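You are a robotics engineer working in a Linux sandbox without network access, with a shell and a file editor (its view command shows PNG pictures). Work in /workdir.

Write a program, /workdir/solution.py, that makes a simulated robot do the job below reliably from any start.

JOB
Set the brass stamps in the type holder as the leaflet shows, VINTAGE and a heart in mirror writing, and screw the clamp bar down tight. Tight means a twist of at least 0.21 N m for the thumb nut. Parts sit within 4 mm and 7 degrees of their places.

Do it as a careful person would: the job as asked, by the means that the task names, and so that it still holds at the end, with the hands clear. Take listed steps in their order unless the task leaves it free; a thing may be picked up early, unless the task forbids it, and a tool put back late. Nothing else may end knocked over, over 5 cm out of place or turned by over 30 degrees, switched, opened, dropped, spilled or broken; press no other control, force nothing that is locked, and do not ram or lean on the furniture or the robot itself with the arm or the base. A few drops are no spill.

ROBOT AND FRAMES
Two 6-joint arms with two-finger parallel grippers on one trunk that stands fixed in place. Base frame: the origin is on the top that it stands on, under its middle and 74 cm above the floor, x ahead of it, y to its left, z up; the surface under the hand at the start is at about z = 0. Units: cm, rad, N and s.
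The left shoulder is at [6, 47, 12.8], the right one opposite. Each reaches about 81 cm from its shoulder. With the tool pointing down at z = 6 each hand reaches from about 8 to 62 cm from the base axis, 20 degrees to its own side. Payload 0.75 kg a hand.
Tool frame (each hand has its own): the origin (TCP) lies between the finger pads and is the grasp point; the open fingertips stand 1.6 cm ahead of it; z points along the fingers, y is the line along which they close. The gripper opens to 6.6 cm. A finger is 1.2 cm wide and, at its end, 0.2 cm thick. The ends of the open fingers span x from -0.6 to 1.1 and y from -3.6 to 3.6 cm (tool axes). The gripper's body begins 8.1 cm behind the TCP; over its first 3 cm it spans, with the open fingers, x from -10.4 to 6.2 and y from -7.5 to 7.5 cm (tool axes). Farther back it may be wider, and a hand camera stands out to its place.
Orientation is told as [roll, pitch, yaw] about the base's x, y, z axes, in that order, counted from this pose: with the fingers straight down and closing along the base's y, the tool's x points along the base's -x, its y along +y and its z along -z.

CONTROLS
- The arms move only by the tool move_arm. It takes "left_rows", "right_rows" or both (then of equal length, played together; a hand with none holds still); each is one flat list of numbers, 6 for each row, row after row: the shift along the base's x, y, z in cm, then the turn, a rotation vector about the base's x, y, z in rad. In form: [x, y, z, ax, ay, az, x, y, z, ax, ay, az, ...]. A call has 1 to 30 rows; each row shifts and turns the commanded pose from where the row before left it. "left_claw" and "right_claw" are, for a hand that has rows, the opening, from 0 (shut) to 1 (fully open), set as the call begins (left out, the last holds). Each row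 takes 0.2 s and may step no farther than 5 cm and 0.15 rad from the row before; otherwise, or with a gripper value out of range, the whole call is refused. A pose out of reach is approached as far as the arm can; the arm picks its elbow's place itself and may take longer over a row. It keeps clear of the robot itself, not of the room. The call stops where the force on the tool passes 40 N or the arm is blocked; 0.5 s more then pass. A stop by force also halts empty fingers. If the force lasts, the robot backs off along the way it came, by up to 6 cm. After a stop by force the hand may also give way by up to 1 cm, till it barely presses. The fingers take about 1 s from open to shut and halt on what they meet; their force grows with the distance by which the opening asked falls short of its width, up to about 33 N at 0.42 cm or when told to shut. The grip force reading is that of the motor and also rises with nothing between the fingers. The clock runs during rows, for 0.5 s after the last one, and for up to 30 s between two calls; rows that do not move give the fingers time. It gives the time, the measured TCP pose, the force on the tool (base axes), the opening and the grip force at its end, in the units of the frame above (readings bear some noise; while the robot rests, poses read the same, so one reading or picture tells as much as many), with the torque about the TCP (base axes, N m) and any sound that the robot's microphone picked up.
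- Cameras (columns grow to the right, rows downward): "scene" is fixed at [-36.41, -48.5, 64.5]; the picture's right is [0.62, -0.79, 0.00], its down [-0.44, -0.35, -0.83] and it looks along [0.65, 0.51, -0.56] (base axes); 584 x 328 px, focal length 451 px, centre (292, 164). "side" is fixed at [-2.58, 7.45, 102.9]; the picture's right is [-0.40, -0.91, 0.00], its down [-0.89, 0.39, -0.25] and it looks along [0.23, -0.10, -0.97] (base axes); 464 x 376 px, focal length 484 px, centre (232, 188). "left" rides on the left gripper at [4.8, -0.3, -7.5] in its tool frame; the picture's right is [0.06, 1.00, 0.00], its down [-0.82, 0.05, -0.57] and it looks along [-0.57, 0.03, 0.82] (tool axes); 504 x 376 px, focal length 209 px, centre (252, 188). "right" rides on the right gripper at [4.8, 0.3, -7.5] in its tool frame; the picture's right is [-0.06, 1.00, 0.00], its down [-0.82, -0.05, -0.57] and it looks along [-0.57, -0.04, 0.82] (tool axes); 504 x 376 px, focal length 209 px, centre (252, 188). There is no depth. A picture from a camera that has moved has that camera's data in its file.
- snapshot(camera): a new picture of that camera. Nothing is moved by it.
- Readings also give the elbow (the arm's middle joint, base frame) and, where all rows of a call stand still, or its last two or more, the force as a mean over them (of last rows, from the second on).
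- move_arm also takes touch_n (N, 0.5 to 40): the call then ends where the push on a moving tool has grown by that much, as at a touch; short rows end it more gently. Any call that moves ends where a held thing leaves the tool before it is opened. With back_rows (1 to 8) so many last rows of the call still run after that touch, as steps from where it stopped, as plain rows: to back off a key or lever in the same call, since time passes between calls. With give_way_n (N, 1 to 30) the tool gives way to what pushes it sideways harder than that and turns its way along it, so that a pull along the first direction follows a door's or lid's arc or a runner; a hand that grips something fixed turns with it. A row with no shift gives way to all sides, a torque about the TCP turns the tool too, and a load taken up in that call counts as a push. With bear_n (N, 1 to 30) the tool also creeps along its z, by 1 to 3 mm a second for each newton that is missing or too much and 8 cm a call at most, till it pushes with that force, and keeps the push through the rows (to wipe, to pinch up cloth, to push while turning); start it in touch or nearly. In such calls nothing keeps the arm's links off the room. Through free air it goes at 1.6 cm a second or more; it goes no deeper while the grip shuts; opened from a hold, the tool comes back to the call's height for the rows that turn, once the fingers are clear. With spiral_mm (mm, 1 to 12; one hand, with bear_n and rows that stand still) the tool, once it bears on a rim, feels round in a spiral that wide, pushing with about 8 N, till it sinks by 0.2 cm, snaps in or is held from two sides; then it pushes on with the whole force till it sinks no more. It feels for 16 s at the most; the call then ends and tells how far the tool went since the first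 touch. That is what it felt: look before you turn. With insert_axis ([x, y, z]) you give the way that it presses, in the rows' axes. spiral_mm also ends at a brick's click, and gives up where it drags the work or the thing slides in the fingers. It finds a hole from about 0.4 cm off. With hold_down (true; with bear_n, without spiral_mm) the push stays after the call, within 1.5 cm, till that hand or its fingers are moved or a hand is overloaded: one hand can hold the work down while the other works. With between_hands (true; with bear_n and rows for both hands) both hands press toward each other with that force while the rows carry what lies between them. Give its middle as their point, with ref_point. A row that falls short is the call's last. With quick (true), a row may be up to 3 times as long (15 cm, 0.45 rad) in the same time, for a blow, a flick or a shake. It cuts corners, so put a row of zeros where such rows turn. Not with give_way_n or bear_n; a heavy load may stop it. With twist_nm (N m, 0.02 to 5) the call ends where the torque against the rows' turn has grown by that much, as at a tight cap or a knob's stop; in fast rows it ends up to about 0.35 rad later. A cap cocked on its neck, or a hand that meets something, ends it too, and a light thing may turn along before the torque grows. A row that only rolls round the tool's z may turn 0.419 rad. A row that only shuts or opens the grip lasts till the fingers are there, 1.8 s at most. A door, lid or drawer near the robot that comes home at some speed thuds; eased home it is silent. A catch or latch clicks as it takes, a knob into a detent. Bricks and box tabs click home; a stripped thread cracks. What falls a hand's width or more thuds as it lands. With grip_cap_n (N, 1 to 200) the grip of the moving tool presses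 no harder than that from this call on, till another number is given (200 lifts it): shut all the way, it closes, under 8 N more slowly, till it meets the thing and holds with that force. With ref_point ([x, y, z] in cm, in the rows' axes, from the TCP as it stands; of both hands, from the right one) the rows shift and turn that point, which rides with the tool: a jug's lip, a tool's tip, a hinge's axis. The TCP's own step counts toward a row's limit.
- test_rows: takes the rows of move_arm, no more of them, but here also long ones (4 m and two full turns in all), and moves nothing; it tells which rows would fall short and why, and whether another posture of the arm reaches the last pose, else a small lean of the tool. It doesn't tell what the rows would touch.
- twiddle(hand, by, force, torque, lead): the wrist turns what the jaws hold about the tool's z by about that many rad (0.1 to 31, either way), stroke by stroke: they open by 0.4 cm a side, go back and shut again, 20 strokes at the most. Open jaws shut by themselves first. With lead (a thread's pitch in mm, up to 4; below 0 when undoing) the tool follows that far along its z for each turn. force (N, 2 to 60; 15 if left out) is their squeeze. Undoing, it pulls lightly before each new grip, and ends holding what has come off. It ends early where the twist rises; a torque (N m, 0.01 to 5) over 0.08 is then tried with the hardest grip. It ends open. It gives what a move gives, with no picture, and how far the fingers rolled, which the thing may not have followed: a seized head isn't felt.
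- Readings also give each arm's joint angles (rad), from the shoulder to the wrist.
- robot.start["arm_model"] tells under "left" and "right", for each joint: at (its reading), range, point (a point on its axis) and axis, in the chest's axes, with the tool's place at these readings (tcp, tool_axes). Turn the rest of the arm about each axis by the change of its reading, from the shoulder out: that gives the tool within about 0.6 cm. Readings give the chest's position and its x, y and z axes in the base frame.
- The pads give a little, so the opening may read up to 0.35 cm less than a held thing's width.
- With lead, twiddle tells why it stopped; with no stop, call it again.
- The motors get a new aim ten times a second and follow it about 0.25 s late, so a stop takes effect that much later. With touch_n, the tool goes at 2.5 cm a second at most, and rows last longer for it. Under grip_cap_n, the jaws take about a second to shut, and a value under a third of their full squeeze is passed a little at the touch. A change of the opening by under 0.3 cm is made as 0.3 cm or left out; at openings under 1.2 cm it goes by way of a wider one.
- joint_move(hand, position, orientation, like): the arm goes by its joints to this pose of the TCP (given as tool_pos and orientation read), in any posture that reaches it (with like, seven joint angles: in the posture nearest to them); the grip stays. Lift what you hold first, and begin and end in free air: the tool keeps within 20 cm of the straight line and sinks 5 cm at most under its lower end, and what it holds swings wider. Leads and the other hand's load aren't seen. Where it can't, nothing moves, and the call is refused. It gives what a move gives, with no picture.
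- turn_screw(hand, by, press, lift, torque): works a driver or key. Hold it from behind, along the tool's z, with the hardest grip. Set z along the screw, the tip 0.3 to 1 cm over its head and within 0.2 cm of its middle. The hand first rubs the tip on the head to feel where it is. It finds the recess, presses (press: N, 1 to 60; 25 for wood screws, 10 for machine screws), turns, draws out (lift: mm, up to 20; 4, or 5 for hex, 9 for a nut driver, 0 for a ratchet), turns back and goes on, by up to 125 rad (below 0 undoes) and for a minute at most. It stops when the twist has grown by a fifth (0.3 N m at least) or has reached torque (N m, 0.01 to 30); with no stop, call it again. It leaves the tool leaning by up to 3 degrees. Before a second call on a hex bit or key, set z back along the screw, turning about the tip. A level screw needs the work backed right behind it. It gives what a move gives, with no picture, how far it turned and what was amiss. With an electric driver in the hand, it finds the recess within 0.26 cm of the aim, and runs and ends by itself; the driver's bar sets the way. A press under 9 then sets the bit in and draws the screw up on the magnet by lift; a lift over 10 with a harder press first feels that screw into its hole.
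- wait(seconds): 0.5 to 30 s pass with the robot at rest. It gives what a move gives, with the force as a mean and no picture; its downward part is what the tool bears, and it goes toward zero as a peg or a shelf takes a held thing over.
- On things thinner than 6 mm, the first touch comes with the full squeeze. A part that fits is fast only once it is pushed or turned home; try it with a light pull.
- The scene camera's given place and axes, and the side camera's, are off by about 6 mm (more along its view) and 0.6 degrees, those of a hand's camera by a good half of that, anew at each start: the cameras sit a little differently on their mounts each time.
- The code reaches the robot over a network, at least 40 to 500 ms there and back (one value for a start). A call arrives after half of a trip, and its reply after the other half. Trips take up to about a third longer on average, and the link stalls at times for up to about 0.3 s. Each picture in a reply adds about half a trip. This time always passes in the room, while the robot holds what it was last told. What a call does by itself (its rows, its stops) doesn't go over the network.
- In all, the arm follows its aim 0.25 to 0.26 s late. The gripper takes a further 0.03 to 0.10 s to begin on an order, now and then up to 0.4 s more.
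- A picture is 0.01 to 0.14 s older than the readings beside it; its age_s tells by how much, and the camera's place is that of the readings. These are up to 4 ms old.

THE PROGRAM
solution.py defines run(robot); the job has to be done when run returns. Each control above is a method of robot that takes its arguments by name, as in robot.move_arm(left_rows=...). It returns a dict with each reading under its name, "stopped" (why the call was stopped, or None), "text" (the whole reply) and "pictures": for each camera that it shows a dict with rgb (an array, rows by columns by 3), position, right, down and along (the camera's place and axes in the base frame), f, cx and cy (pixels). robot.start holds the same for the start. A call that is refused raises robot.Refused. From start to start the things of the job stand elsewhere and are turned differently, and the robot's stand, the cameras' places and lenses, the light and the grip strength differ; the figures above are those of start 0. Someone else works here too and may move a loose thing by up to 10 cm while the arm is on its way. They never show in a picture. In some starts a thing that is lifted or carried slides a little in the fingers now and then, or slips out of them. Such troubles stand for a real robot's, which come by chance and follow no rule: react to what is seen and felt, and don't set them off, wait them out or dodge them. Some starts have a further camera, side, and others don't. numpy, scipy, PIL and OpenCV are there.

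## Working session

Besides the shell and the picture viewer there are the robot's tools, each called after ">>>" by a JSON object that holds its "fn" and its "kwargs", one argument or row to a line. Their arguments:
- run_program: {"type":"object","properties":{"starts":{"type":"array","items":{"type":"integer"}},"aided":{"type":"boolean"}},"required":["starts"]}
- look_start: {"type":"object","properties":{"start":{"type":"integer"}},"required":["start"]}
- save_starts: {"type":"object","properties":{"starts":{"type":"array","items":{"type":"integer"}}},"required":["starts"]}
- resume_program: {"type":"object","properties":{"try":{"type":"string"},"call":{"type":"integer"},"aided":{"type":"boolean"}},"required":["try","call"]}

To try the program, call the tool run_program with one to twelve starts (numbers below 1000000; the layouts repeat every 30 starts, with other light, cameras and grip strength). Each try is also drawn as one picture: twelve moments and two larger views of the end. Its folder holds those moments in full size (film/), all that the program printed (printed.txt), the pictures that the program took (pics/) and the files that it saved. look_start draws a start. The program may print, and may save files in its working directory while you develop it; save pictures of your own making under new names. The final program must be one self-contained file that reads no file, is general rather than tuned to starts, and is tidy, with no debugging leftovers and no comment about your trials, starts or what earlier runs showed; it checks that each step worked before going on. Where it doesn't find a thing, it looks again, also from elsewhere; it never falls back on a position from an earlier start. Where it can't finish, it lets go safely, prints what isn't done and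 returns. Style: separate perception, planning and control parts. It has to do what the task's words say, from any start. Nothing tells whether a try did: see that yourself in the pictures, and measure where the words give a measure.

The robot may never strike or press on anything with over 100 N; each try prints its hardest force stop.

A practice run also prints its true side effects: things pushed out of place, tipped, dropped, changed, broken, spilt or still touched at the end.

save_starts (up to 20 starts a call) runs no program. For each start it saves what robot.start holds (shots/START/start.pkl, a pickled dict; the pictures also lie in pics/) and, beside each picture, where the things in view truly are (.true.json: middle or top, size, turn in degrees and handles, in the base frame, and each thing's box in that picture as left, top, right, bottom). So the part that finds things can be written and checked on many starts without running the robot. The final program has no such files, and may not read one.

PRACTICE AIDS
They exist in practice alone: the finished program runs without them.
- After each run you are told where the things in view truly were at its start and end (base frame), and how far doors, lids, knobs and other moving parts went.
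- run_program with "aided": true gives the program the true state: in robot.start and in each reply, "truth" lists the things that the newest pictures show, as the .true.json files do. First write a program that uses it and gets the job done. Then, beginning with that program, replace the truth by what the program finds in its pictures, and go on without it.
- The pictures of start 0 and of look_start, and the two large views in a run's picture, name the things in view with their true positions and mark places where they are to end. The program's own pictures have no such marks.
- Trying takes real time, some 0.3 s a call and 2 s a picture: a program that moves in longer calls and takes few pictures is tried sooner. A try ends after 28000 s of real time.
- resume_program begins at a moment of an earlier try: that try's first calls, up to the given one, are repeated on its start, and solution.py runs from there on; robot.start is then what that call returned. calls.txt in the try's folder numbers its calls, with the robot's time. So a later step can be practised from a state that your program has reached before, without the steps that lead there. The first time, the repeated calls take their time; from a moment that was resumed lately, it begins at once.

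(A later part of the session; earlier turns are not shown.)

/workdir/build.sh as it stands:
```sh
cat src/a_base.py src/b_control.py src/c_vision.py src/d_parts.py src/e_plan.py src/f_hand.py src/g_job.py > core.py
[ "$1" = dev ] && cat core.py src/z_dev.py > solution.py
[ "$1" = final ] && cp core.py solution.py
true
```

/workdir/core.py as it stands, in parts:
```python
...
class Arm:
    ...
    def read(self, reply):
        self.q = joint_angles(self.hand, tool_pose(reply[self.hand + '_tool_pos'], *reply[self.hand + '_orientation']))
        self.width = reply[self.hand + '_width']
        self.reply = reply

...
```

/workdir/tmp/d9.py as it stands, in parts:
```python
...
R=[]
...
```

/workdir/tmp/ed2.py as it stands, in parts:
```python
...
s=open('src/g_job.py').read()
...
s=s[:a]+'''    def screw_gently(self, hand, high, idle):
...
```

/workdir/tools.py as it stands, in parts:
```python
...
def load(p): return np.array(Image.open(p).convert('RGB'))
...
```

```bash
cd /workdir && grep -vE "track True|lined|gently" runs/044_start473/trace.txt | cut -c1-170 | head -120
```

```text
  18 survey
  67 survey done: holder [20.56 -3.27  1.12] yaw 114 tilt 0 sought ['V', 'A', 'G', 'bar'] unknown [[34.0, 18.0], [43.0, -24.0], [21.0, -43.0], [15.0, 10.0]]
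  77 inspected [34.39 18.05  1.82] sought ['V', 'A', 'G'] unknown [[43.0, -24.0], [21.0, -43.0], [15.0, 10.0]]
  77       [34.15 17.81  1.63] yaw -151 tilt 0 | bar [ 13.97 -20.86   0.51] yaw 96 tilt 0 | true [ 13.69 -20.87] z 0.48 yaw 95 tilt 0
  87 inspected [ 42.57 -23.72   1.5 ] sought ['V', 'A'] unknown [[21.0, -43.0], [15.0, 10.0]]
  87       [ 41.73 -23.92   2.31] yaw 100 tilt 0 | G [-27.35 -11.25   1.19] yaw -13 tilt 0 | true [-27.4 -10.9] z 1.18 yaw -12 tilt 0
  94 inspected [ 21.22 -43.38   0.7 ] sought ['V'] unknown [[15.0, 10.0]]
  94       [ 20.86 -43.56   1.08] yaw 25 tilt 90 | A [-37.1   15.59  -0.04] yaw -88 tilt 90 | true [-36.85  16.08] z -0.02 yaw -90 tilt 90
 104 inspected [14.54 10.16  3.2 ] sought [] unknown []
 104       [16.13  6.66  3.76] yaw -67 tilt 0 | N [10.83  0.04  2.64] yaw 179 tilt 0 | true [10.93 -0.05] z 2.58 yaw -1 tilt 0
 104       [15.5   8.05  3.73] yaw -66 tilt 0 | I [12.36  0.07  2.61] yaw -180 tilt 0 | true [12.45 -0.07] z 2.58 yaw 179 tilt 0
 104       [14.92  9.56  3.7 ] yaw 113 tilt 0 | V [13.98 -0.    2.58] yaw -1 tilt 0 | true [14.06 -0.13] z 2.58 yaw -1 tilt 0
 106 PICK A right [ 20.86 -43.56   1.08] yaw 25 tilt 90 lean 20 open 4.1 cost 2.8 -> [29.    1.    2.22] yaw 175 tilt 90
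 124    held [ 0.33 -0.    1.17] want [0.27 0.   1.2 ] w 2.23 f 32.7
 126       in hand True fit [-0.01  0.16  3.82] sup 0.96 SLID [-0.01  0.16  3.82] 
 128       in hand True fit [-0.01  0.   -0.01] sup 0.38  wide 0.88
 129 !!!! Setback: something lies where A was to be put down
 133       in hand True fit [-0.07  0.07 -1.81] sup 0.39 SLID [-0.12  0.08 -4.31] wide 0.95
 135       in hand True fit [0.01 0.02 1.4 ] sup 0.38  wide 0.95
 136    release [ -5.81 -14.3    1.82] yaw 58 tilt 90 F [-0.1, 0.9, 1.0]
 148 inspected [36.   -3.    2.22] sought [] unknown []
 148       [35.93 -2.85  2.23] yaw 175 tilt 90 | A [ -5.69 -14.31   1.11] yaw 61 tilt 90 | true [ -5.81 -14.27] z 1.08 yaw 58 tilt 90
 148    check A [ -5.69 -14.31   1.11] yaw 61 tilt 90 | true [ -5.81 -14.27] z 1.08 yaw 58 tilt 90
 148 survey
 198       confirm nut True [ 0.08 -0.07 -0.4 ] 0.67
 198       confirm bar True [ 0.11 -0.08 -0.  ] 0.78
 198 survey done: holder [20.6  -3.34  1.12] yaw 113 tilt 0 sought [] unknown []
 199 PICK A left [36.01 -2.83  2.27] yaw 169 tilt 90 lean 50 open 4.0 cost 1.5 -> [29.    1.    2.27] yaw -41 tilt 0
 223    held [ 1.38 -0.    1.33] want [0.27 0.   1.2 ] w 2.07 f 32.5
 225       in hand True fit [0.14 0.14 0.36] sup 0.87  
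 227       in hand True fit [0.06 0.1  0.04] sup 0.76  
 228    release [-0.09 -9.3   1.54] yaw -153 tilt 2 F [-1.0, -0.2, 0.4]
 231       confirm A True [ 0.31 -0.52  0.05] 0.97
 231    check A [-0.15 -9.4   1.15] yaw -152 tilt 0 | true [-0.16 -9.45] z 1.18 yaw -152 tilt 0
 232 PICK A right [29.31  0.48  2.27] yaw -38 tilt 0 lean 0 open 4.0 cost 0.1 -> seat
 243    held [ 0.12 -0.    1.63] want [0.27 0.   1.6 ] w 2.11 f 33.3
 245       in hand True fit [0.03 0.12 0.5 ] sup 0.87  
 251       in hand True fit [0.05 0.   0.54] sup 0.82  
 258    lower (-0.45, 0, 0.05) at [-0.48  0.03  0.  ] True F [0.7, -0.4, 7.1]
 259    release [7.2  0.08 2.65] yaw -0 tilt 1 F [0.1, -6.1, 0.3]
 262    check A [7.16 0.05 2.53] yaw -0 tilt 0 | true [ 7.21 -0.04] z 2.58 yaw -1 tilt 0
 262 PICK G right [ 41.88 -23.95   2.33] yaw 103 tilt 0 lean 0 open 4.1 cost 0.1 -> [29.    1.    2.27] yaw 133 tilt 0
 282    held [ 0.3  -0.    1.24] want [0.27 0.   1.2 ] w 2.21 f 33.3
 284       in hand True fit [-0.03  0.17  0.  ] sup 0.91  
 286       in hand True fit [-0.01  0.08  0.06] sup 0.91  
 287    release [ 0.65 -9.68  1.19] yaw 20 tilt 0 F [1.7, 1.5, -0.1]
 290    check G [ 0.67 -9.66  1.15] yaw 18 tilt 0 | true [ 0.61 -9.69] z 1.18 yaw 19 tilt 0
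 290 PICK G right [29.13  1.05  2.27] yaw 131 tilt 0 lean 0 open 4.0 cost 0.0 -> seat
 310    held [0.1  0.   1.83] want [0.27 0.   1.6 ] w 2.12 f 32.6
 312       in hand True fit [-0.03  0.07  0.17] sup 0.82  
 318       in hand True fit [ 0.04 -0.06  0.42] sup 0.77  
 325    lower (-0.45, 0, 0.05) at [-0.41  0.07  0.05] True F [1.2, 1.2, 9.8]
 326    release [4.94 0.02 2.57] yaw -0 tilt 0 F [-0.3, -7.3, 0.0]
 329    check G [4.94 0.01 2.53] yaw -2 tilt 0 | true [ 4.92 -0.  ] z 2.58 yaw -1 tilt 0
 329 PICK E right [ 19.49 -22.37   2.33] yaw 146 tilt 0 lean 0 open 4.0 cost 0.0 -> seat
 338    held [0.19 0.   1.56] want [0.12 0.   1.6 ] w 2.11 f 33.5
 340       in hand True fit [-0.07  0.07 -0.66] sup 0.65  wide 0.65
 343       in hand True fit [-0.04  0.06  0.21] sup 0.63  wide 0.64
 346    lower (-0.45, 0, 0.05) at [-0.38  0.03  0.19] True F [0.3, 0.5, 0.9]
 347    release [3.05 0.04 2.64] yaw -0 tilt 0 F [0.2, -7.9, -0.1]
 350    check E [3.05 0.03 2.53] yaw -0 tilt 0 | true [ 3.05 -0.04] z 2.58 yaw -1 tilt 0
 350 PICK heart right [ 34.88 -10.71   2.32] yaw -172 tilt 0 lean 0 open 4.0 cost 0.1 -> seat
 363    held [ 0.28 -0.    1.47] want [0.27 0.   1.6 ] w 2.12 f 33.2
 365       in hand True fit [0.02 0.27 0.27] sup 0.93 SLID [0.02 0.27 0.27] 
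 373       in hand True fit [ 0.02 -0.04 -0.24] sup 0.86  
 375    lower (-0.45, 0, 0.05) at [-0.61 -0.    0.12] True F [-0.3, 1.0, 0.7]
 376    release [ 0.94 -0.02  2.47] yaw -0 tilt 0 F [-1.6, -6.1, -1.3]
 379    check heart [ 0.91 -0.04  2.53] yaw -1 tilt 0 | true [ 0.94 -0.09] z 2.58 yaw -1 tilt 0
 397    review V [14.07 -0.02  2.66] yaw 1 tilt 0 | true [14.06 -0.13] z 2.58 yaw 0 tilt 0
 397    review I [12.43  0.03  2.65] yaw 180 tilt 0 | true [12.45 -0.07] z 2.58 yaw 180 tilt 0
 397    review N [10.89  0.03  2.69] yaw 180 tilt 0 | true [10.93 -0.05] z 2.58 yaw 0 tilt 0
 397    review T [ 9.13 -0.04  2.65] yaw -1 tilt 0 | true [ 9.14 -0.13] z 2.58 yaw -1 tilt 0
 397    review A [7.23 0.02 2.6 ] yaw -1 tilt 0 | true [ 7.21 -0.04] z 2.58 yaw -1 tilt 0
 397    review G [ 4.96 -0.01  2.62] yaw -1 tilt 0 | true [ 5.02 -0.04] z 2.58 yaw -1 tilt 0
 397    review E [3.03 0.02 2.61] yaw -1 tilt 0 | true [ 3.05 -0.04] z 2.58 yaw -1 tilt 0
 397    review heart [ 0.88 -0.03  2.58] yaw 0 tilt 0 | true [ 0.94 -0.09] z 2.58 yaw -1 tilt 0
 398 PICK bar left [34.26 17.73  1.65] yaw -151 tilt 0 lean 0 open 4.0 cost 2.7 -> [29.    7.    1.62] yaw 59 tilt 0
 400       confirm bar True [-0.09  0.05  0.  ] 0.85
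 407       confirm bar True [ 0.01 -0.01  0.  ] 0.82
 422    held [ 0.2  -0.    1.26] want [0.27 0.   1.35] w 2.12 f 33.0
 424       in hand True fit [-0.04  0.12 -0.92] sup 0.74  
 426       in hand True fit [-0.01  0.04  0.25] sup 0.79  
 427 !!!! Setback: something lies where bar was to be put down
 431       in hand True fit [-0.01  0.06  0.27] sup 0.57  wide 0.58
 433       in hand True fit [-0.   -0.01 -0.29] sup 0.67  wide 0.67
 434    release [  9.41 -21.19   0.78] yaw -54 tilt 0 F [0.6, 0.4, -0.2]
 437       confirm bar True [ 0.34 -0.3  -0.01] 0.84
 437    check bar [  9.4  -21.23   0.5 ] yaw -54 tilt 0 | true [  9.05 -21.22] z 0.48 yaw -55 tilt 0
 437 survey
 486       confirm nut True [-0.03  0.01 -0.26] 0.83
 486       confirm bar True [ 0.07 -0.   -0.  ] 0.73
 486 survey done: holder [20.62 -3.29  1.12] yaw 114 tilt 0 sought [] unknown []
 502    review V [14.06 -0.01  2.69] yaw 0 tilt 0 | true [14.06 -0.13] z 2.58 yaw 0 tilt 0
 502    review I [12.46  0.05  2.67] yaw -179 tilt 0 | true [12.45 -0.07] z 2.58 yaw 180 tilt 0
 502    review N [10.93  0.05  2.69] yaw 180 tilt 0 | true [10.93 -0.05] z 2.58 yaw 0 tilt 0
 502    review T [ 9.15 -0.02  2.67] yaw 0 tilt 0 | true [ 9.14 -0.13] z 2.58 yaw -1 tilt 0
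 502    review A [7.23 0.03 2.65] yaw 0 tilt 0 | true [ 7.21 -0.04] z 2.58 yaw -1 tilt 0
 502    review G [4.99 0.01 2.67] yaw -2 tilt 0 | true [ 5.02 -0.04] z 2.58 yaw -1 tilt 0
 502    review E [3.07 0.02 2.65] yaw -0 tilt 0 | true [ 3.05 -0.04] z 2.58 yaw -1 tilt 0
 502    review heart [ 0.94 -0.04  2.63] yaw -0 tilt 0 | true [ 0.94 -0.09] z 2.58 yaw -1 tilt 0
 502 PICK bar left [36.41 13.69  1.63] yaw 59 tilt 0 lean 0 open 4.0 cost 3.9 -> seat
 504       confirm bar True [ 0.    0.06 -0.  ] 0.86
 511       confirm bar True [-0.    0.02 -0.  ] 0.72
 519    held [-0.27 -0.    1.62] want [-0.33  0.    1.4 ] w 2.12 f 32.8
 521       in hand True fit [-0.01  0.24 -0.62] sup 0.85 SLID [-0.01  0.24 -0.62] 
 528       in hand True fit [-0.01 -0.    0.09] sup 0.84  
 535    lower (-0.04, 0, 1.0) at [-0.25  0.04  1.37] False F [0.3, -5.1, 9.2]
 538       in hand True fit [ 0.02 -0.21 -6.73] sup 0.86 SLID [ 0.02 -0.21 -6.73] 
 540       in hand True fit [-0.    0.   -0.47] sup 0.86  
 547    lower (-0.04, 0, 1.0) at [-0.36  0.03  1.62] False F [3.4, -7.7, -0.2]
 548       in hand True fit [ 0.01 -0.02 -0.53] sup 0.82  
 548 !!!! Setback: bar has tipped in the fingers
 552       in hand True fit [-0.01  0.02  0.11] sup 0.84  
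 554       in hand True fit [ 0.01 -0.03  0.72] sup 0.87  
 555    release [  9.98 -12.46   0.52] yaw 30 tilt 1 F [-0.2, -0.3, -0.2]
 558       confirm bar True [ 0.14 -0.08 -0.01] 0.92
 558    check bar [  9.98 -12.47   0.5 ] yaw 30 tilt 0 | true [  9.83 -12.59] z 0.48 yaw 29 tilt 0
 558 survey
 607       confirm nut True [ 0.07  0.05 -0.29] 0.82
 607       confirm bar True [ 0.02 -0.05 -0.  ] 0.81
```

```bash
cd /workdir && cat > tmp/h27.py <<'E'
import pickle,glob,re,numpy as np
for d in sorted(glob.glob('runs/042_*'))[:5]+['runs/044_start473']:
    start,log,_=pickle.load(open(d+'/log.pkl','rb')); t=open(d+'/trace.txt').read()
    n=[int(b)-int(a) for a,b in re.findall(r'(\d+) PICK[^\n]*\n(?:[^\n]*(?:confirm|track)[^\n]*\n)* *(\d+) +held',t)]
    print(d,start['left_orientation'],start['right_orientation'],'calls per pick',np.median(n))
O=np.array([[s['left_orientation'],s['right_orientation']] for s in (pickle.load(open(f,'rb')) for f in glob.glob('shots/*/start.pkl'))])
print(len(O),'real starts: largest |angle|',abs(O).max((0,1)))
E
./py tmp/h27.py; git -C /workdir status 2>/dev/null | head -1; diff <(cat tmp/src_v3/e_plan.py) src/e_plan.py | grep -c '^[<>]'; grep -n "shoulder(hand)\[:2\]" src/e_plan.py
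```

```text
runs/042_start462 [0.019, 0.014, -0.009] [-0.016, 0.014, 0.007] calls per pick 8.0
runs/042_start463 [0.016, 0.014, -0.006] [-0.019, 0.017, 0.009] calls per pick 9.0
runs/042_start464 [0.018, 0.014, -0.005] [-0.011, 0.017, 0.003] calls per pick 8.0
runs/042_start465 [0.016, 0.014, -0.007] [-0.019, 0.01, 0.007] calls per pick 10.0
runs/042_start466 [0.019, 0.014, -0.005] [-0.014, 0.014, 0.007] calls per pick 7.0
runs/044_start473 [-0.066, 0.014, 0.05] [0.056, 0.009, -0.021] calls per pick 17.0
30 real starts: largest |angle| [0.023 0.023 0.01 ]
24
98:        boxes += [box(flat_pose(*shoulder(hand)[:2], 0, yaw), (-10, -4, 0), (10, 4, 18)) for hand in SIDE]
```

>>> {"fn": "run_program", "kwargs": {
  "starts": [473,503,500,492,495],
  "aided": true
}}

```text
start 473: the program ran to its end; ended at 841 s after 539 calls; force stops 0; side effects: none; picture: runs/045_start473/film.png
truly, at the start (base frame, cm): type holder middle [20.1, -3.2, 2.6], turned 114.0 degrees; letter v stamp middle [35.3, -0.5, 2.3], turned 86.0 degrees; letter i stamp middle [32.2, -27.7, 2.3], turned -15.0 degrees; letter n stamp middle [15.1, -30.4, 2.3], turned 157.0 degrees; letter t stamp middle [32.7, 6.9, 2.3], turned -123.0 degrees; letter a stamp middle [27.7, -41.6, 1.1], turned 12.0 degrees; letter g stamp middle [41.2, -23.8, 2.3], turned 102.0 degrees; letter e stamp middle [19.0, -22.2, 2.3], turned 146.0 degrees; heart stamp middle [34.3, -10.6, 2.3], turned -174.0 degrees; blue clamp bar middle [33.6, 17.8, 1.6], turned -151.0 degrees; thumb nut middle [23.0, 21.4, 1.7], turned 69.0 degrees; letter h stamp middle [37.5, 4.0, 2.3], turned -90.0 degrees; letter l stamp middle [37.5, -19.5, 2.3], turned -94.0 degrees; type board middle [29.0, -8.0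, 0.6], turned -90.0 degrees; leaflet middle [54.2, -9.6, 13.3], turned -92.0 degrees
truly, at the end (base frame, cm): type holder middle [20.2, -3.1, 2.6], turned 114.0 degrees; letter v stamp middle [14.6, 9.7, 3.7], turned 114.0 degrees; letter i stamp middle [15.2, 8.2, 3.7], turned -66.0 degrees; letter n stamp middle [15.8, 6.8, 3.7], turned -66.0 degrees; letter t stamp middle [16.5, 5.2, 3.7], turned 114.0 degrees; letter a stamp middle [17.3, 3.4, 3.7], turned 114.0 degrees; letter g stamp middle [18.2, 1.4, 3.7], turned 114.0 degrees; letter e stamp middle [19.0, -0.4, 3.7], turned 114.0 degrees; heart stamp middle [19.7, -2.3, 3.7], turned 114.0 degrees; blue clamp bar middle [21.8, -6.9, 3.0], turned 113.0 degrees; thumb nut middle [22.4, -8.2, 4.1], turned -53.0 degrees; letter l stamp middle [37.5, -19.5, 2.3], turned -94.0 degrees; type board middle [29.0, -8.0, 0.6], turned -90.0 degrees
[539] Done: the line is set and the clamp is tight.

start 503: the program ran to its end; ended at 1030 s after 559 calls; force stops 0; side effects: none; picture: runs/045_start503/film.png
truly, at the start (base frame, cm): type holder middle [20.1, -3.2, 2.6], turned 114.0 degrees; letter v stamp middle [35.3, -0.5, 2.3], turned 86.0 degrees; letter i stamp middle [32.2, -27.7, 2.3], turned -15.0 degrees; letter n stamp middle [15.1, -30.4, 2.3], turned 157.0 degrees; letter t stamp middle [32.7, 6.9, 2.3], turned -123.0 degrees; letter a stamp middle [27.7, -41.6, 1.1], turned 12.0 degrees; letter g stamp middle [41.2, -23.8, 2.3], turned 102.0 degrees; letter e stamp middle [19.0, -22.2, 2.3], turned 146.0 degrees; heart stamp middle [34.3, -10.6, 2.3], turned -174.0 degrees; blue clamp bar middle [33.6, 17.8, 1.6], turned -151.0 degrees; thumb nut middle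 [23.0, 21.4, 1.7], turned 69.0 degrees; letter h stamp middle [37.5, 4.0, 2.3], turned -90.0 degrees; letter l stamp middle [37.5, -19.5, 2.3], turned -94.0 degrees; type board middle [29.0, -8.0, 0.6], turned -90.0 degrees; leaflet middle [54.2, -9.6, 13.3], turned -92.0 degrees
truly, at the end (base frame, cm): type holder middle [20.2, -3.1, 2.6], turned 114.0 degrees; letter v stamp middle [14.6, 9.7, 3.7], turned 114.0 degrees; letter i stamp middle [15.3, 8.3, 3.7], turned -66.0 degrees; letter n stamp middle [15.9, 6.9, 3.7], turned 114.0 degrees; letter t stamp middle [16.6, 5.2, 3.7], turned 114.0 degrees; letter a stamp middle [17.4, 3.5, 3.7], turned 114.0 degrees; letter g stamp middle [18.3, 1.5, 3.7], turned 114.0 degrees; letter e stamp middle [19.0, -0.3, 3.7], turned 114.0 degrees; heart stamp middle [19.8, -2.3, 3.7], turned 114.0 degrees; blue clamp bar middle [21.9, -6.8, 3.0], turned 114.0 degrees; thumb nut middle [22.4, -8.1, 4.1], turned 5.0 degrees; letter l stamp middle [37.5, -19.5, 2.3], turned -94.0 degrees; leaflet middle [39.9, 79.0, 13.3], turned -90.0 degrees; type board middle [29.0, -8.0, 0.6], turned -90.0 degrees
[559] Done: the line is set and the clamp is tight.

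start 500: the program ran to its end; ended at 910 s after 528 calls; force stops 0; side effects: none; picture: runs/045_start500/film.png
truly, at the start (base frame, cm): type holder middle [31.0, 0.5, 2.6], turned -90.0 degrees; letter v stamp middle [38.3, 0.8, 2.3], turned 34.0 degrees; letter i stamp middle [45.7, -37.1, 0.6], turned 177.0 degrees; letter n stamp middle [26.8, -22.7, 2.3], turned 72.0 degrees; letter t stamp middle [45.0, -22.9, 2.3], turned 61.0 degrees; letter a stamp middle [33.2, -35.9, 1.1], turned -66.0 degrees; letter g stamp middle [37.6, -15.8, 2.3], turned 60.0 degrees; letter e stamp middle [21.8, -11.1, 2.3], turned -151.0 degrees; heart stamp middle [42.8, -5.8, 2.3], turned 174.0 degrees; blue clamp bar middle [46.2, 28.4, 1.5], turned -56.0 degrees; thumb nut middle [20.8, -1.1, 1.7], turned -73.0 degrees; type board middle [34.0, -3.0, 0.6], turned -90.0 degrees; letter h stamp middle [42.5, 9.0, 2.3], turned -90.0 degrees; letter l stamp middle [42.5, -14.5, 2.3], turned -94.0 degrees; leaflet middle [58.5, -3.0, 13.3], turned -90.0 degrees
truly, at the end (base frame, cm): type holder middle [31.0, 0.6, 2.6], turned -90.0 degrees; letter v stamp middle [30.9, -13.4, 3.7], turned -90.0 degrees; letter i stamp middle [31.0, -11.8, 3.7], turned 90.0 degrees; letter n stamp middle [30.9, -10.3, 3.7], turned -90.0 degrees; letter t stamp middle [30.9, -8.5, 3.7], turned -90.0 degrees; letter a stamp middle [30.9, -6.6, 3.7], turned -90.0 degrees; letter g stamp middle [30.9, -4.4, 3.7], turned -90.0 degrees; letter e stamp middle [30.9, -2.5, 3.7], turned -90.0 degrees; heart stamp middle [30.9, -0.4, 3.7], turned -90.0 degrees; blue clamp bar middle [31.0, 4.6, 3.0], turned -90.0 degrees; thumb nut middle [31.0, 6.0, 4.1], turned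 -166.0 degrees; letter l stamp middle [42.5, -14.5, 2.3], turned -94.0 degrees; leaflet middle [44.9, 84.0, 13.3], turned -90.0 degrees; letter h stamp middle [42.5, 9.0, 2.3], turned -90.0 degrees
[528] Done: the line is set and the clamp is tight.

start 492: the program ran to its end; ended at 1084 s after 581 calls; force stops 0; side effects: none; picture: runs/045_start492/film.png
truly, at the start (base frame, cm): type holder middle [21.7, 9.1, 2.6], turned -95.0 degrees; letter v stamp middle [41.1, -15.9, 2.3], turned -164.0 degrees; letter i stamp middle [14.2, -22.3, 1.2], turned 177.0 degrees; letter n stamp middle [28.8, -26.6, 2.3], turned -148.0 degrees; letter t stamp middle [32.6, -9.8, 2.3], turned -18.0 degrees; letter a stamp middle [15.5, -27.7, 2.3], turned 95.0 degrees; letter g stamp middle [35.8, -21.1, 2.3], turned 68.0 degrees; letter e stamp middle [21.5, -36.0, 0.8], turned 169.0 degrees; heart stamp middle [40.6, -8.6, 2.3], turned 164.0 degrees; blue clamp bar middle [37.0, 19.5, 1.6], turned -86.0 degrees; thumb nut middle [29.9, 25.9, 1.7], turned 171.0 degrees; letter h stamp middle [37.5, 9.0, 2.3], turned -90.0 degrees; letter l stamp middle [37.5, -14.5, 2.3], turned -94.0 degrees; type board middle [29.0, -3.0, 0.6], turned -90.0 degrees; leaflet middle [53.5, -3.0, 13.3], turned -90.0 degrees
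truly, at the end (base frame, cm): type holder middle [21.7, 9.2, 2.6], turned -95.0 degrees; letter v stamp middle [20.6, -4.8, 3.7], turned -95.0 degrees; letter i stamp middle [20.7, -3.2, 3.7], turned 85.0 degrees; letter n stamp middle [20.8, -1.7, 3.7], turned -95.0 degrees; letter t stamp middle [21.0, 0.1, 3.7], turned -95.0 degrees; letter a stamp middle [21.1, 2.0, 3.7], turned -95.0 degrees; letter g stamp middle [21.3, 4.2, 3.7], turned -95.0 degrees; letter e stamp middle [21.5, 6.2, 3.7], turned -95.0 degrees; heart stamp middle [21.6, 8.2, 3.7], turned -95.0 degrees; blue clamp bar middle [22.0, 13.2, 3.0], turned -95.0 degrees; thumb nut middle [22.2, 14.6, 4.1], turned 164.0 degrees; letter l stamp middle [37.5, -14.5, 2.3], turned -94.0 degrees; leaflet middle [39.9, 84.0, 13.3], turned -90.0 degrees; letter h stamp middle [37.5, 9.0, 2.3], turned -90.0 degrees
[581] Done: the line is set and the clamp is tight.

start 495: the program ran to its end; ended at 1107 s after 567 calls; force stops 0; side effects: none; picture: runs/045_start495/film.png
truly, at the start (base frame, cm): type holder middle [21.0, 5.5, 2.6], turned -90.0 degrees; letter v stamp middle [35.3, 8.2, 2.3], turned 104.0 degrees; letter i stamp middle [37.6, -21.5, 2.3], turned -62.0 degrees; letter n stamp middle [24.6, -14.0, 2.3], turned 130.0 degrees; letter t stamp middle [31.1, 18.7, 2.3], turned 25.0 degrees; letter a stamp middle [29.0, -31.7, 1.1], turned 164.0 degrees; letter g stamp middle [28.4, 10.4, 2.3], turned -14.0 degrees; letter e stamp middle [15.1, -2.0, 2.3], turned -83.0 degrees; heart stamp middle [36.0, 2.0, 2.3], turned -109.0 degrees; blue clamp bar middle [32.7, 30.1, 1.6], turned -111.0 degrees; thumb nut middle [14.3, 16.8, 1.7], turned -62.0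 degrees; letter h stamp middle [32.5, 14.0, 2.3], turned -90.0 degrees; letter l stamp middle [32.5, -9.5, 2.3], turned -94.0 degrees; leaflet middle [48.5, 2.0, 13.3], turned -90.0 degrees; type board middle [24.0, 2.0, 0.6], turned -90.0 degrees
truly, at the end (base frame, cm): type holder middle [21.0, 5.5, 2.6], turned -90.0 degrees; letter v stamp middle [20.9, -8.5, 3.7], turned -90.0 degrees; letter i stamp middle [20.9, -6.9, 3.7], turned 90.0 degrees; letter n stamp middle [21.0, -5.4, 3.7], turned -90.0 degrees; letter t stamp middle [21.0, -3.6, 3.7], turned -90.0 degrees; letter a stamp middle [20.9, -1.7, 3.7], turned -90.0 degrees; letter g stamp middle [21.0, 0.5, 3.7], turned -90.0 degrees; letter e stamp middle [21.0, 2.5, 3.7], turned -89.0 degrees; heart stamp middle [21.0, 4.5, 3.7], turned -89.0 degrees; blue clamp bar middle [21.0, 9.5, 3.0], turned -90.0 degrees; thumb nut middle [21.0, 10.9, 4.1], turned -173.0 degrees; letter h stamp middle [32.5, 14.0, 2.3], turned -90.0 degrees; letter l stamp middle [32.5, -9.5, 2.3], turned -94.0 degrees
[567] Done: the line is set and the clamp is tight.
```

```bash
cd /workdir && grep -h "survey done" runs/045_*/trace.txt | sed 's/.*sought/sought/' | cut -c1-200; grep -h "PICK A" runs/045_start473/trace.txt runs/045_start503/trace.txt | cut -c1-130; for d in runs/045_*; do grep gently $d/trace.txt | tail -1 | cut -c1-32; done; cat > tmp/h28.py <<'E'
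import glob,cv2,numpy as np
T=[]
for f in sorted(glob.glob('runs/043_start473/film/*.png')):
    im=cv2.imread(f); h,w=im.shape[:2]
    t=cv2.resize(im[int(.3*h):,int(.05*w):int(.55*w)],(420,330),interpolation=cv2.INTER_CUBIC)
    cv2.putText(t,f.split('_')[-1][:-4],(5,20),0,.7,(0,255,255),2); T.append(t)
cv2.imwrite('tmp/a473.png',np.vstack([np.hstack(T[k:k+4]) for k in (0,4,8)]))
E
./py tmp/h28.py
```

```text
sought ['A', 'G', 'bar'] unknown [[34.0, 18.0], [43.0, -24.0], [29.0, -42.0]]
sought ['V', 'E', 'bar', 'nut'] unknown [[38.0, 20.0], [30.0, 26.0], [42.0, -16.0], [22.0, -36.0]]
sought ['V', 'I', 'A', 'E', 'bar'] unknown [[33.0, 31.0], [30.0, -31.0], [36.0, 9.0], [39.0, -21.0], [16.0, -2.0]]
sought ['I', 'T', 'A', 'L', 'bar'] unknown [[47.0, 29.0], [34.0, -35.0], [46.0, -37.0], [46.0, -22.0], [43.0, -14.0]]
sought ['A', 'G', 'bar'] unknown [[34.0, 18.0], [43.0, -24.0], [29.0, -42.0]]
 195 PICK A right [ 28.1  -41.7    1.11] yaw 10 tilt 90 lean 40 open 4.0 cost 1.6 -> [31.   -3.    2.27] yaw -170 tilt 0
 210 PICK A right [31.13 -2.96  2.27] yaw -170 tilt 0 lean 0 open 4.0 cost 0.1 -> seat
 183 PICK A right [ 28.05 -41.73   1.12] yaw 11 tilt 90 lean 40 open 4.0 cost 1.6 -> [25.   10.    2.27] yaw -169 tilt 0
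 201 PICK A left [25.04 10.37  2.27] yaw -169 tilt 0 lean 0 open 4.0 cost 0.1 -> seat
 517    gently 29.9 0.290 idle 0
 562    gently 29.8 0.357 idle 0
 547    gently 30.2 0.303 idle 0
 497    gently 29.9 0.297 idle 0
 537    gently 30.0 0.327 idle 0
```

View /workdir/tmp/a473.png

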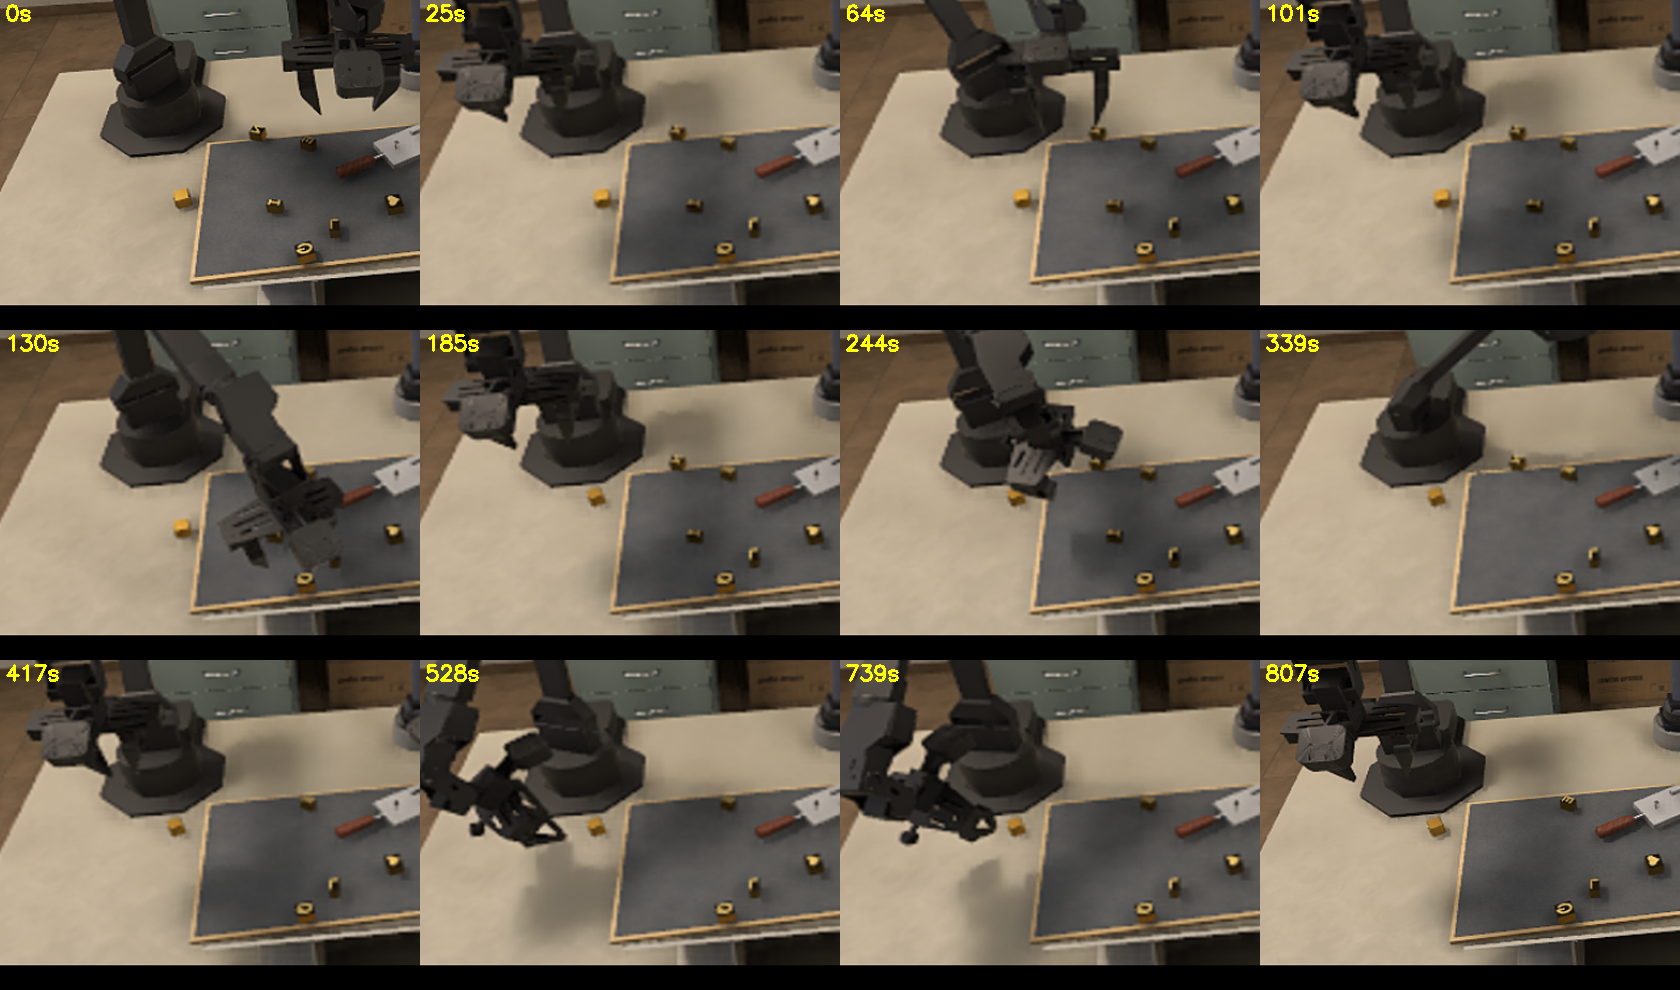

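```bash
cd /workdir && awk '$2>128 && $2<186 && /snapshot/' runs/043_start473/calls.txt | tr '\n' ';'; cat > tmp/h29.py <<'E'
import glob,cv2,json,numpy as np
times=[float(l.split()[1]) for l in open('runs/043_start473/calls.txt') if 'snapshot' in l]
F=[f for f in sorted(glob.glob('runs/043_start473/pics/*.png')) if not f.split('/')[-1].startswith('000')]
print(len(times),len(F)); T=[]
for f in F:
    J=json.load(open(f[:-4]+'.json')); n=int(f.split('/')[-1][:3])
    if 'right' in f and 70<n<135 and len(T)<8:
        im=cv2.imread(f); R=np.array([J['right'],J['down'],J['along']])
        for P,col in (((27.7,-41.6,1.1),(0,255,0)),((20.4,-43.4,1.1),(255,0,255))):
            l=(np.array(P)-J['position'])@R.T
            if l[2]>1: cv2.circle(im,tuple(int(v) for v in l[:2]/l[2]*J['f']+[J['cx'],J['cy']]),30,col,2)
        cv2.putText(im,'%d cam %s'%(n,np.round(J['position'])),(5,20),0,.7,(0,255,255),2); T.append(cv2.resize(im,(400,298)))
T+=[0*T[0]]*(8-len(T))
cv2.imwrite('tmp/a473b.png',np.vstack([np.hstack(T[:4]),np.hstack(T[4:])]))
E
./py tmp/h29.py
```

```text
82 130.0 s snapshot;84 134.3 s snapshot;86 136.9 s snapshot;90 147.7 s snapshot;92 151.2 s snapshot;94 155.4 s snapshot;96 159.3 s snapshot;100 167.7 s snapshot;102 169.5 s snapshot;104 171.3 s snapshot;106 173.2 s snapshot;108 175.8 s snapshot;110 177.7 s snapshot;112 179.5 s snapshot;114 181.5 s snapshot;116 185.3 s snapshot;128 128
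```

View /workdir/tmp/a473b.png

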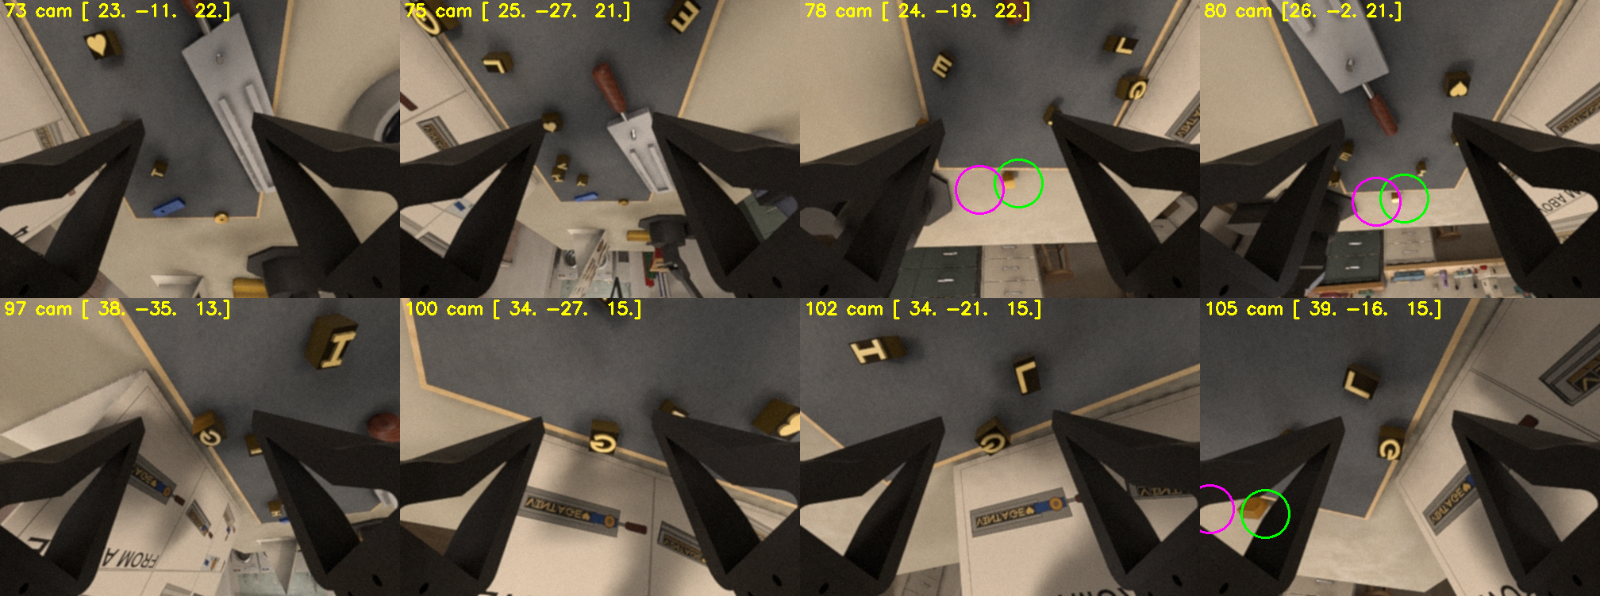

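```bash
cd /workdir && sed -i 's/70<n<135 and len(T)<8/105<n<135 and len(T)<4/; s/np.vstack(\[np.hstack(T\[:4\]),np.hstack(T\[4:\])\])/np.hstack(T[:4])/' tmp/h29.py && ./py tmp/h29.py
```

```text
128 128
```

View /workdir/tmp/a473b.png

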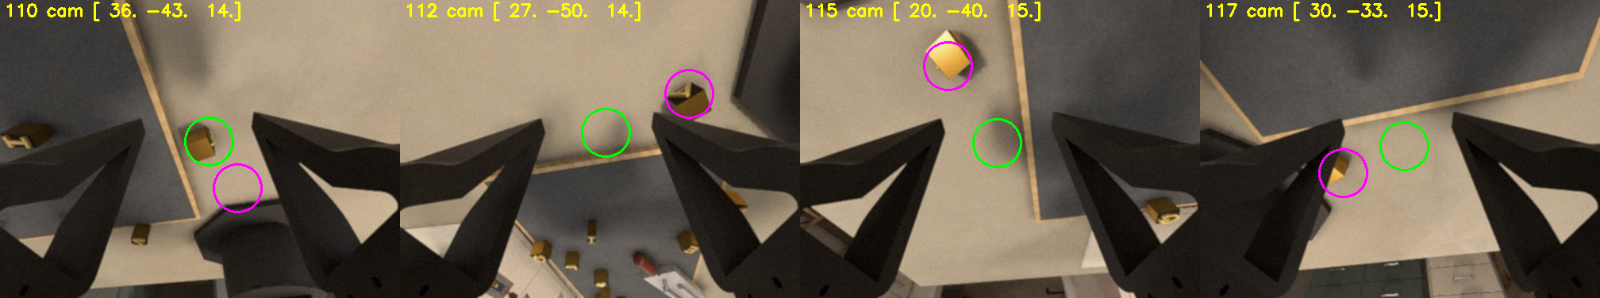

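```bash
cd /workdir && sh build.sh final && cp solution.py tmp/final_v4.py && rm -rf tmp/src_v4 && cp -r src tmp/src_v4 && wc -l solution.py && awk 'length>120' solution.py; grep -nE "[^_]open\(|pickle|truth|sleep|devlog" solution.py; tail -7 solution.py
```

```text
2072 solution.py

def run(robot):
    job = Job(robot)
    try:
        job.work()
    finally:
        job.finish()
```

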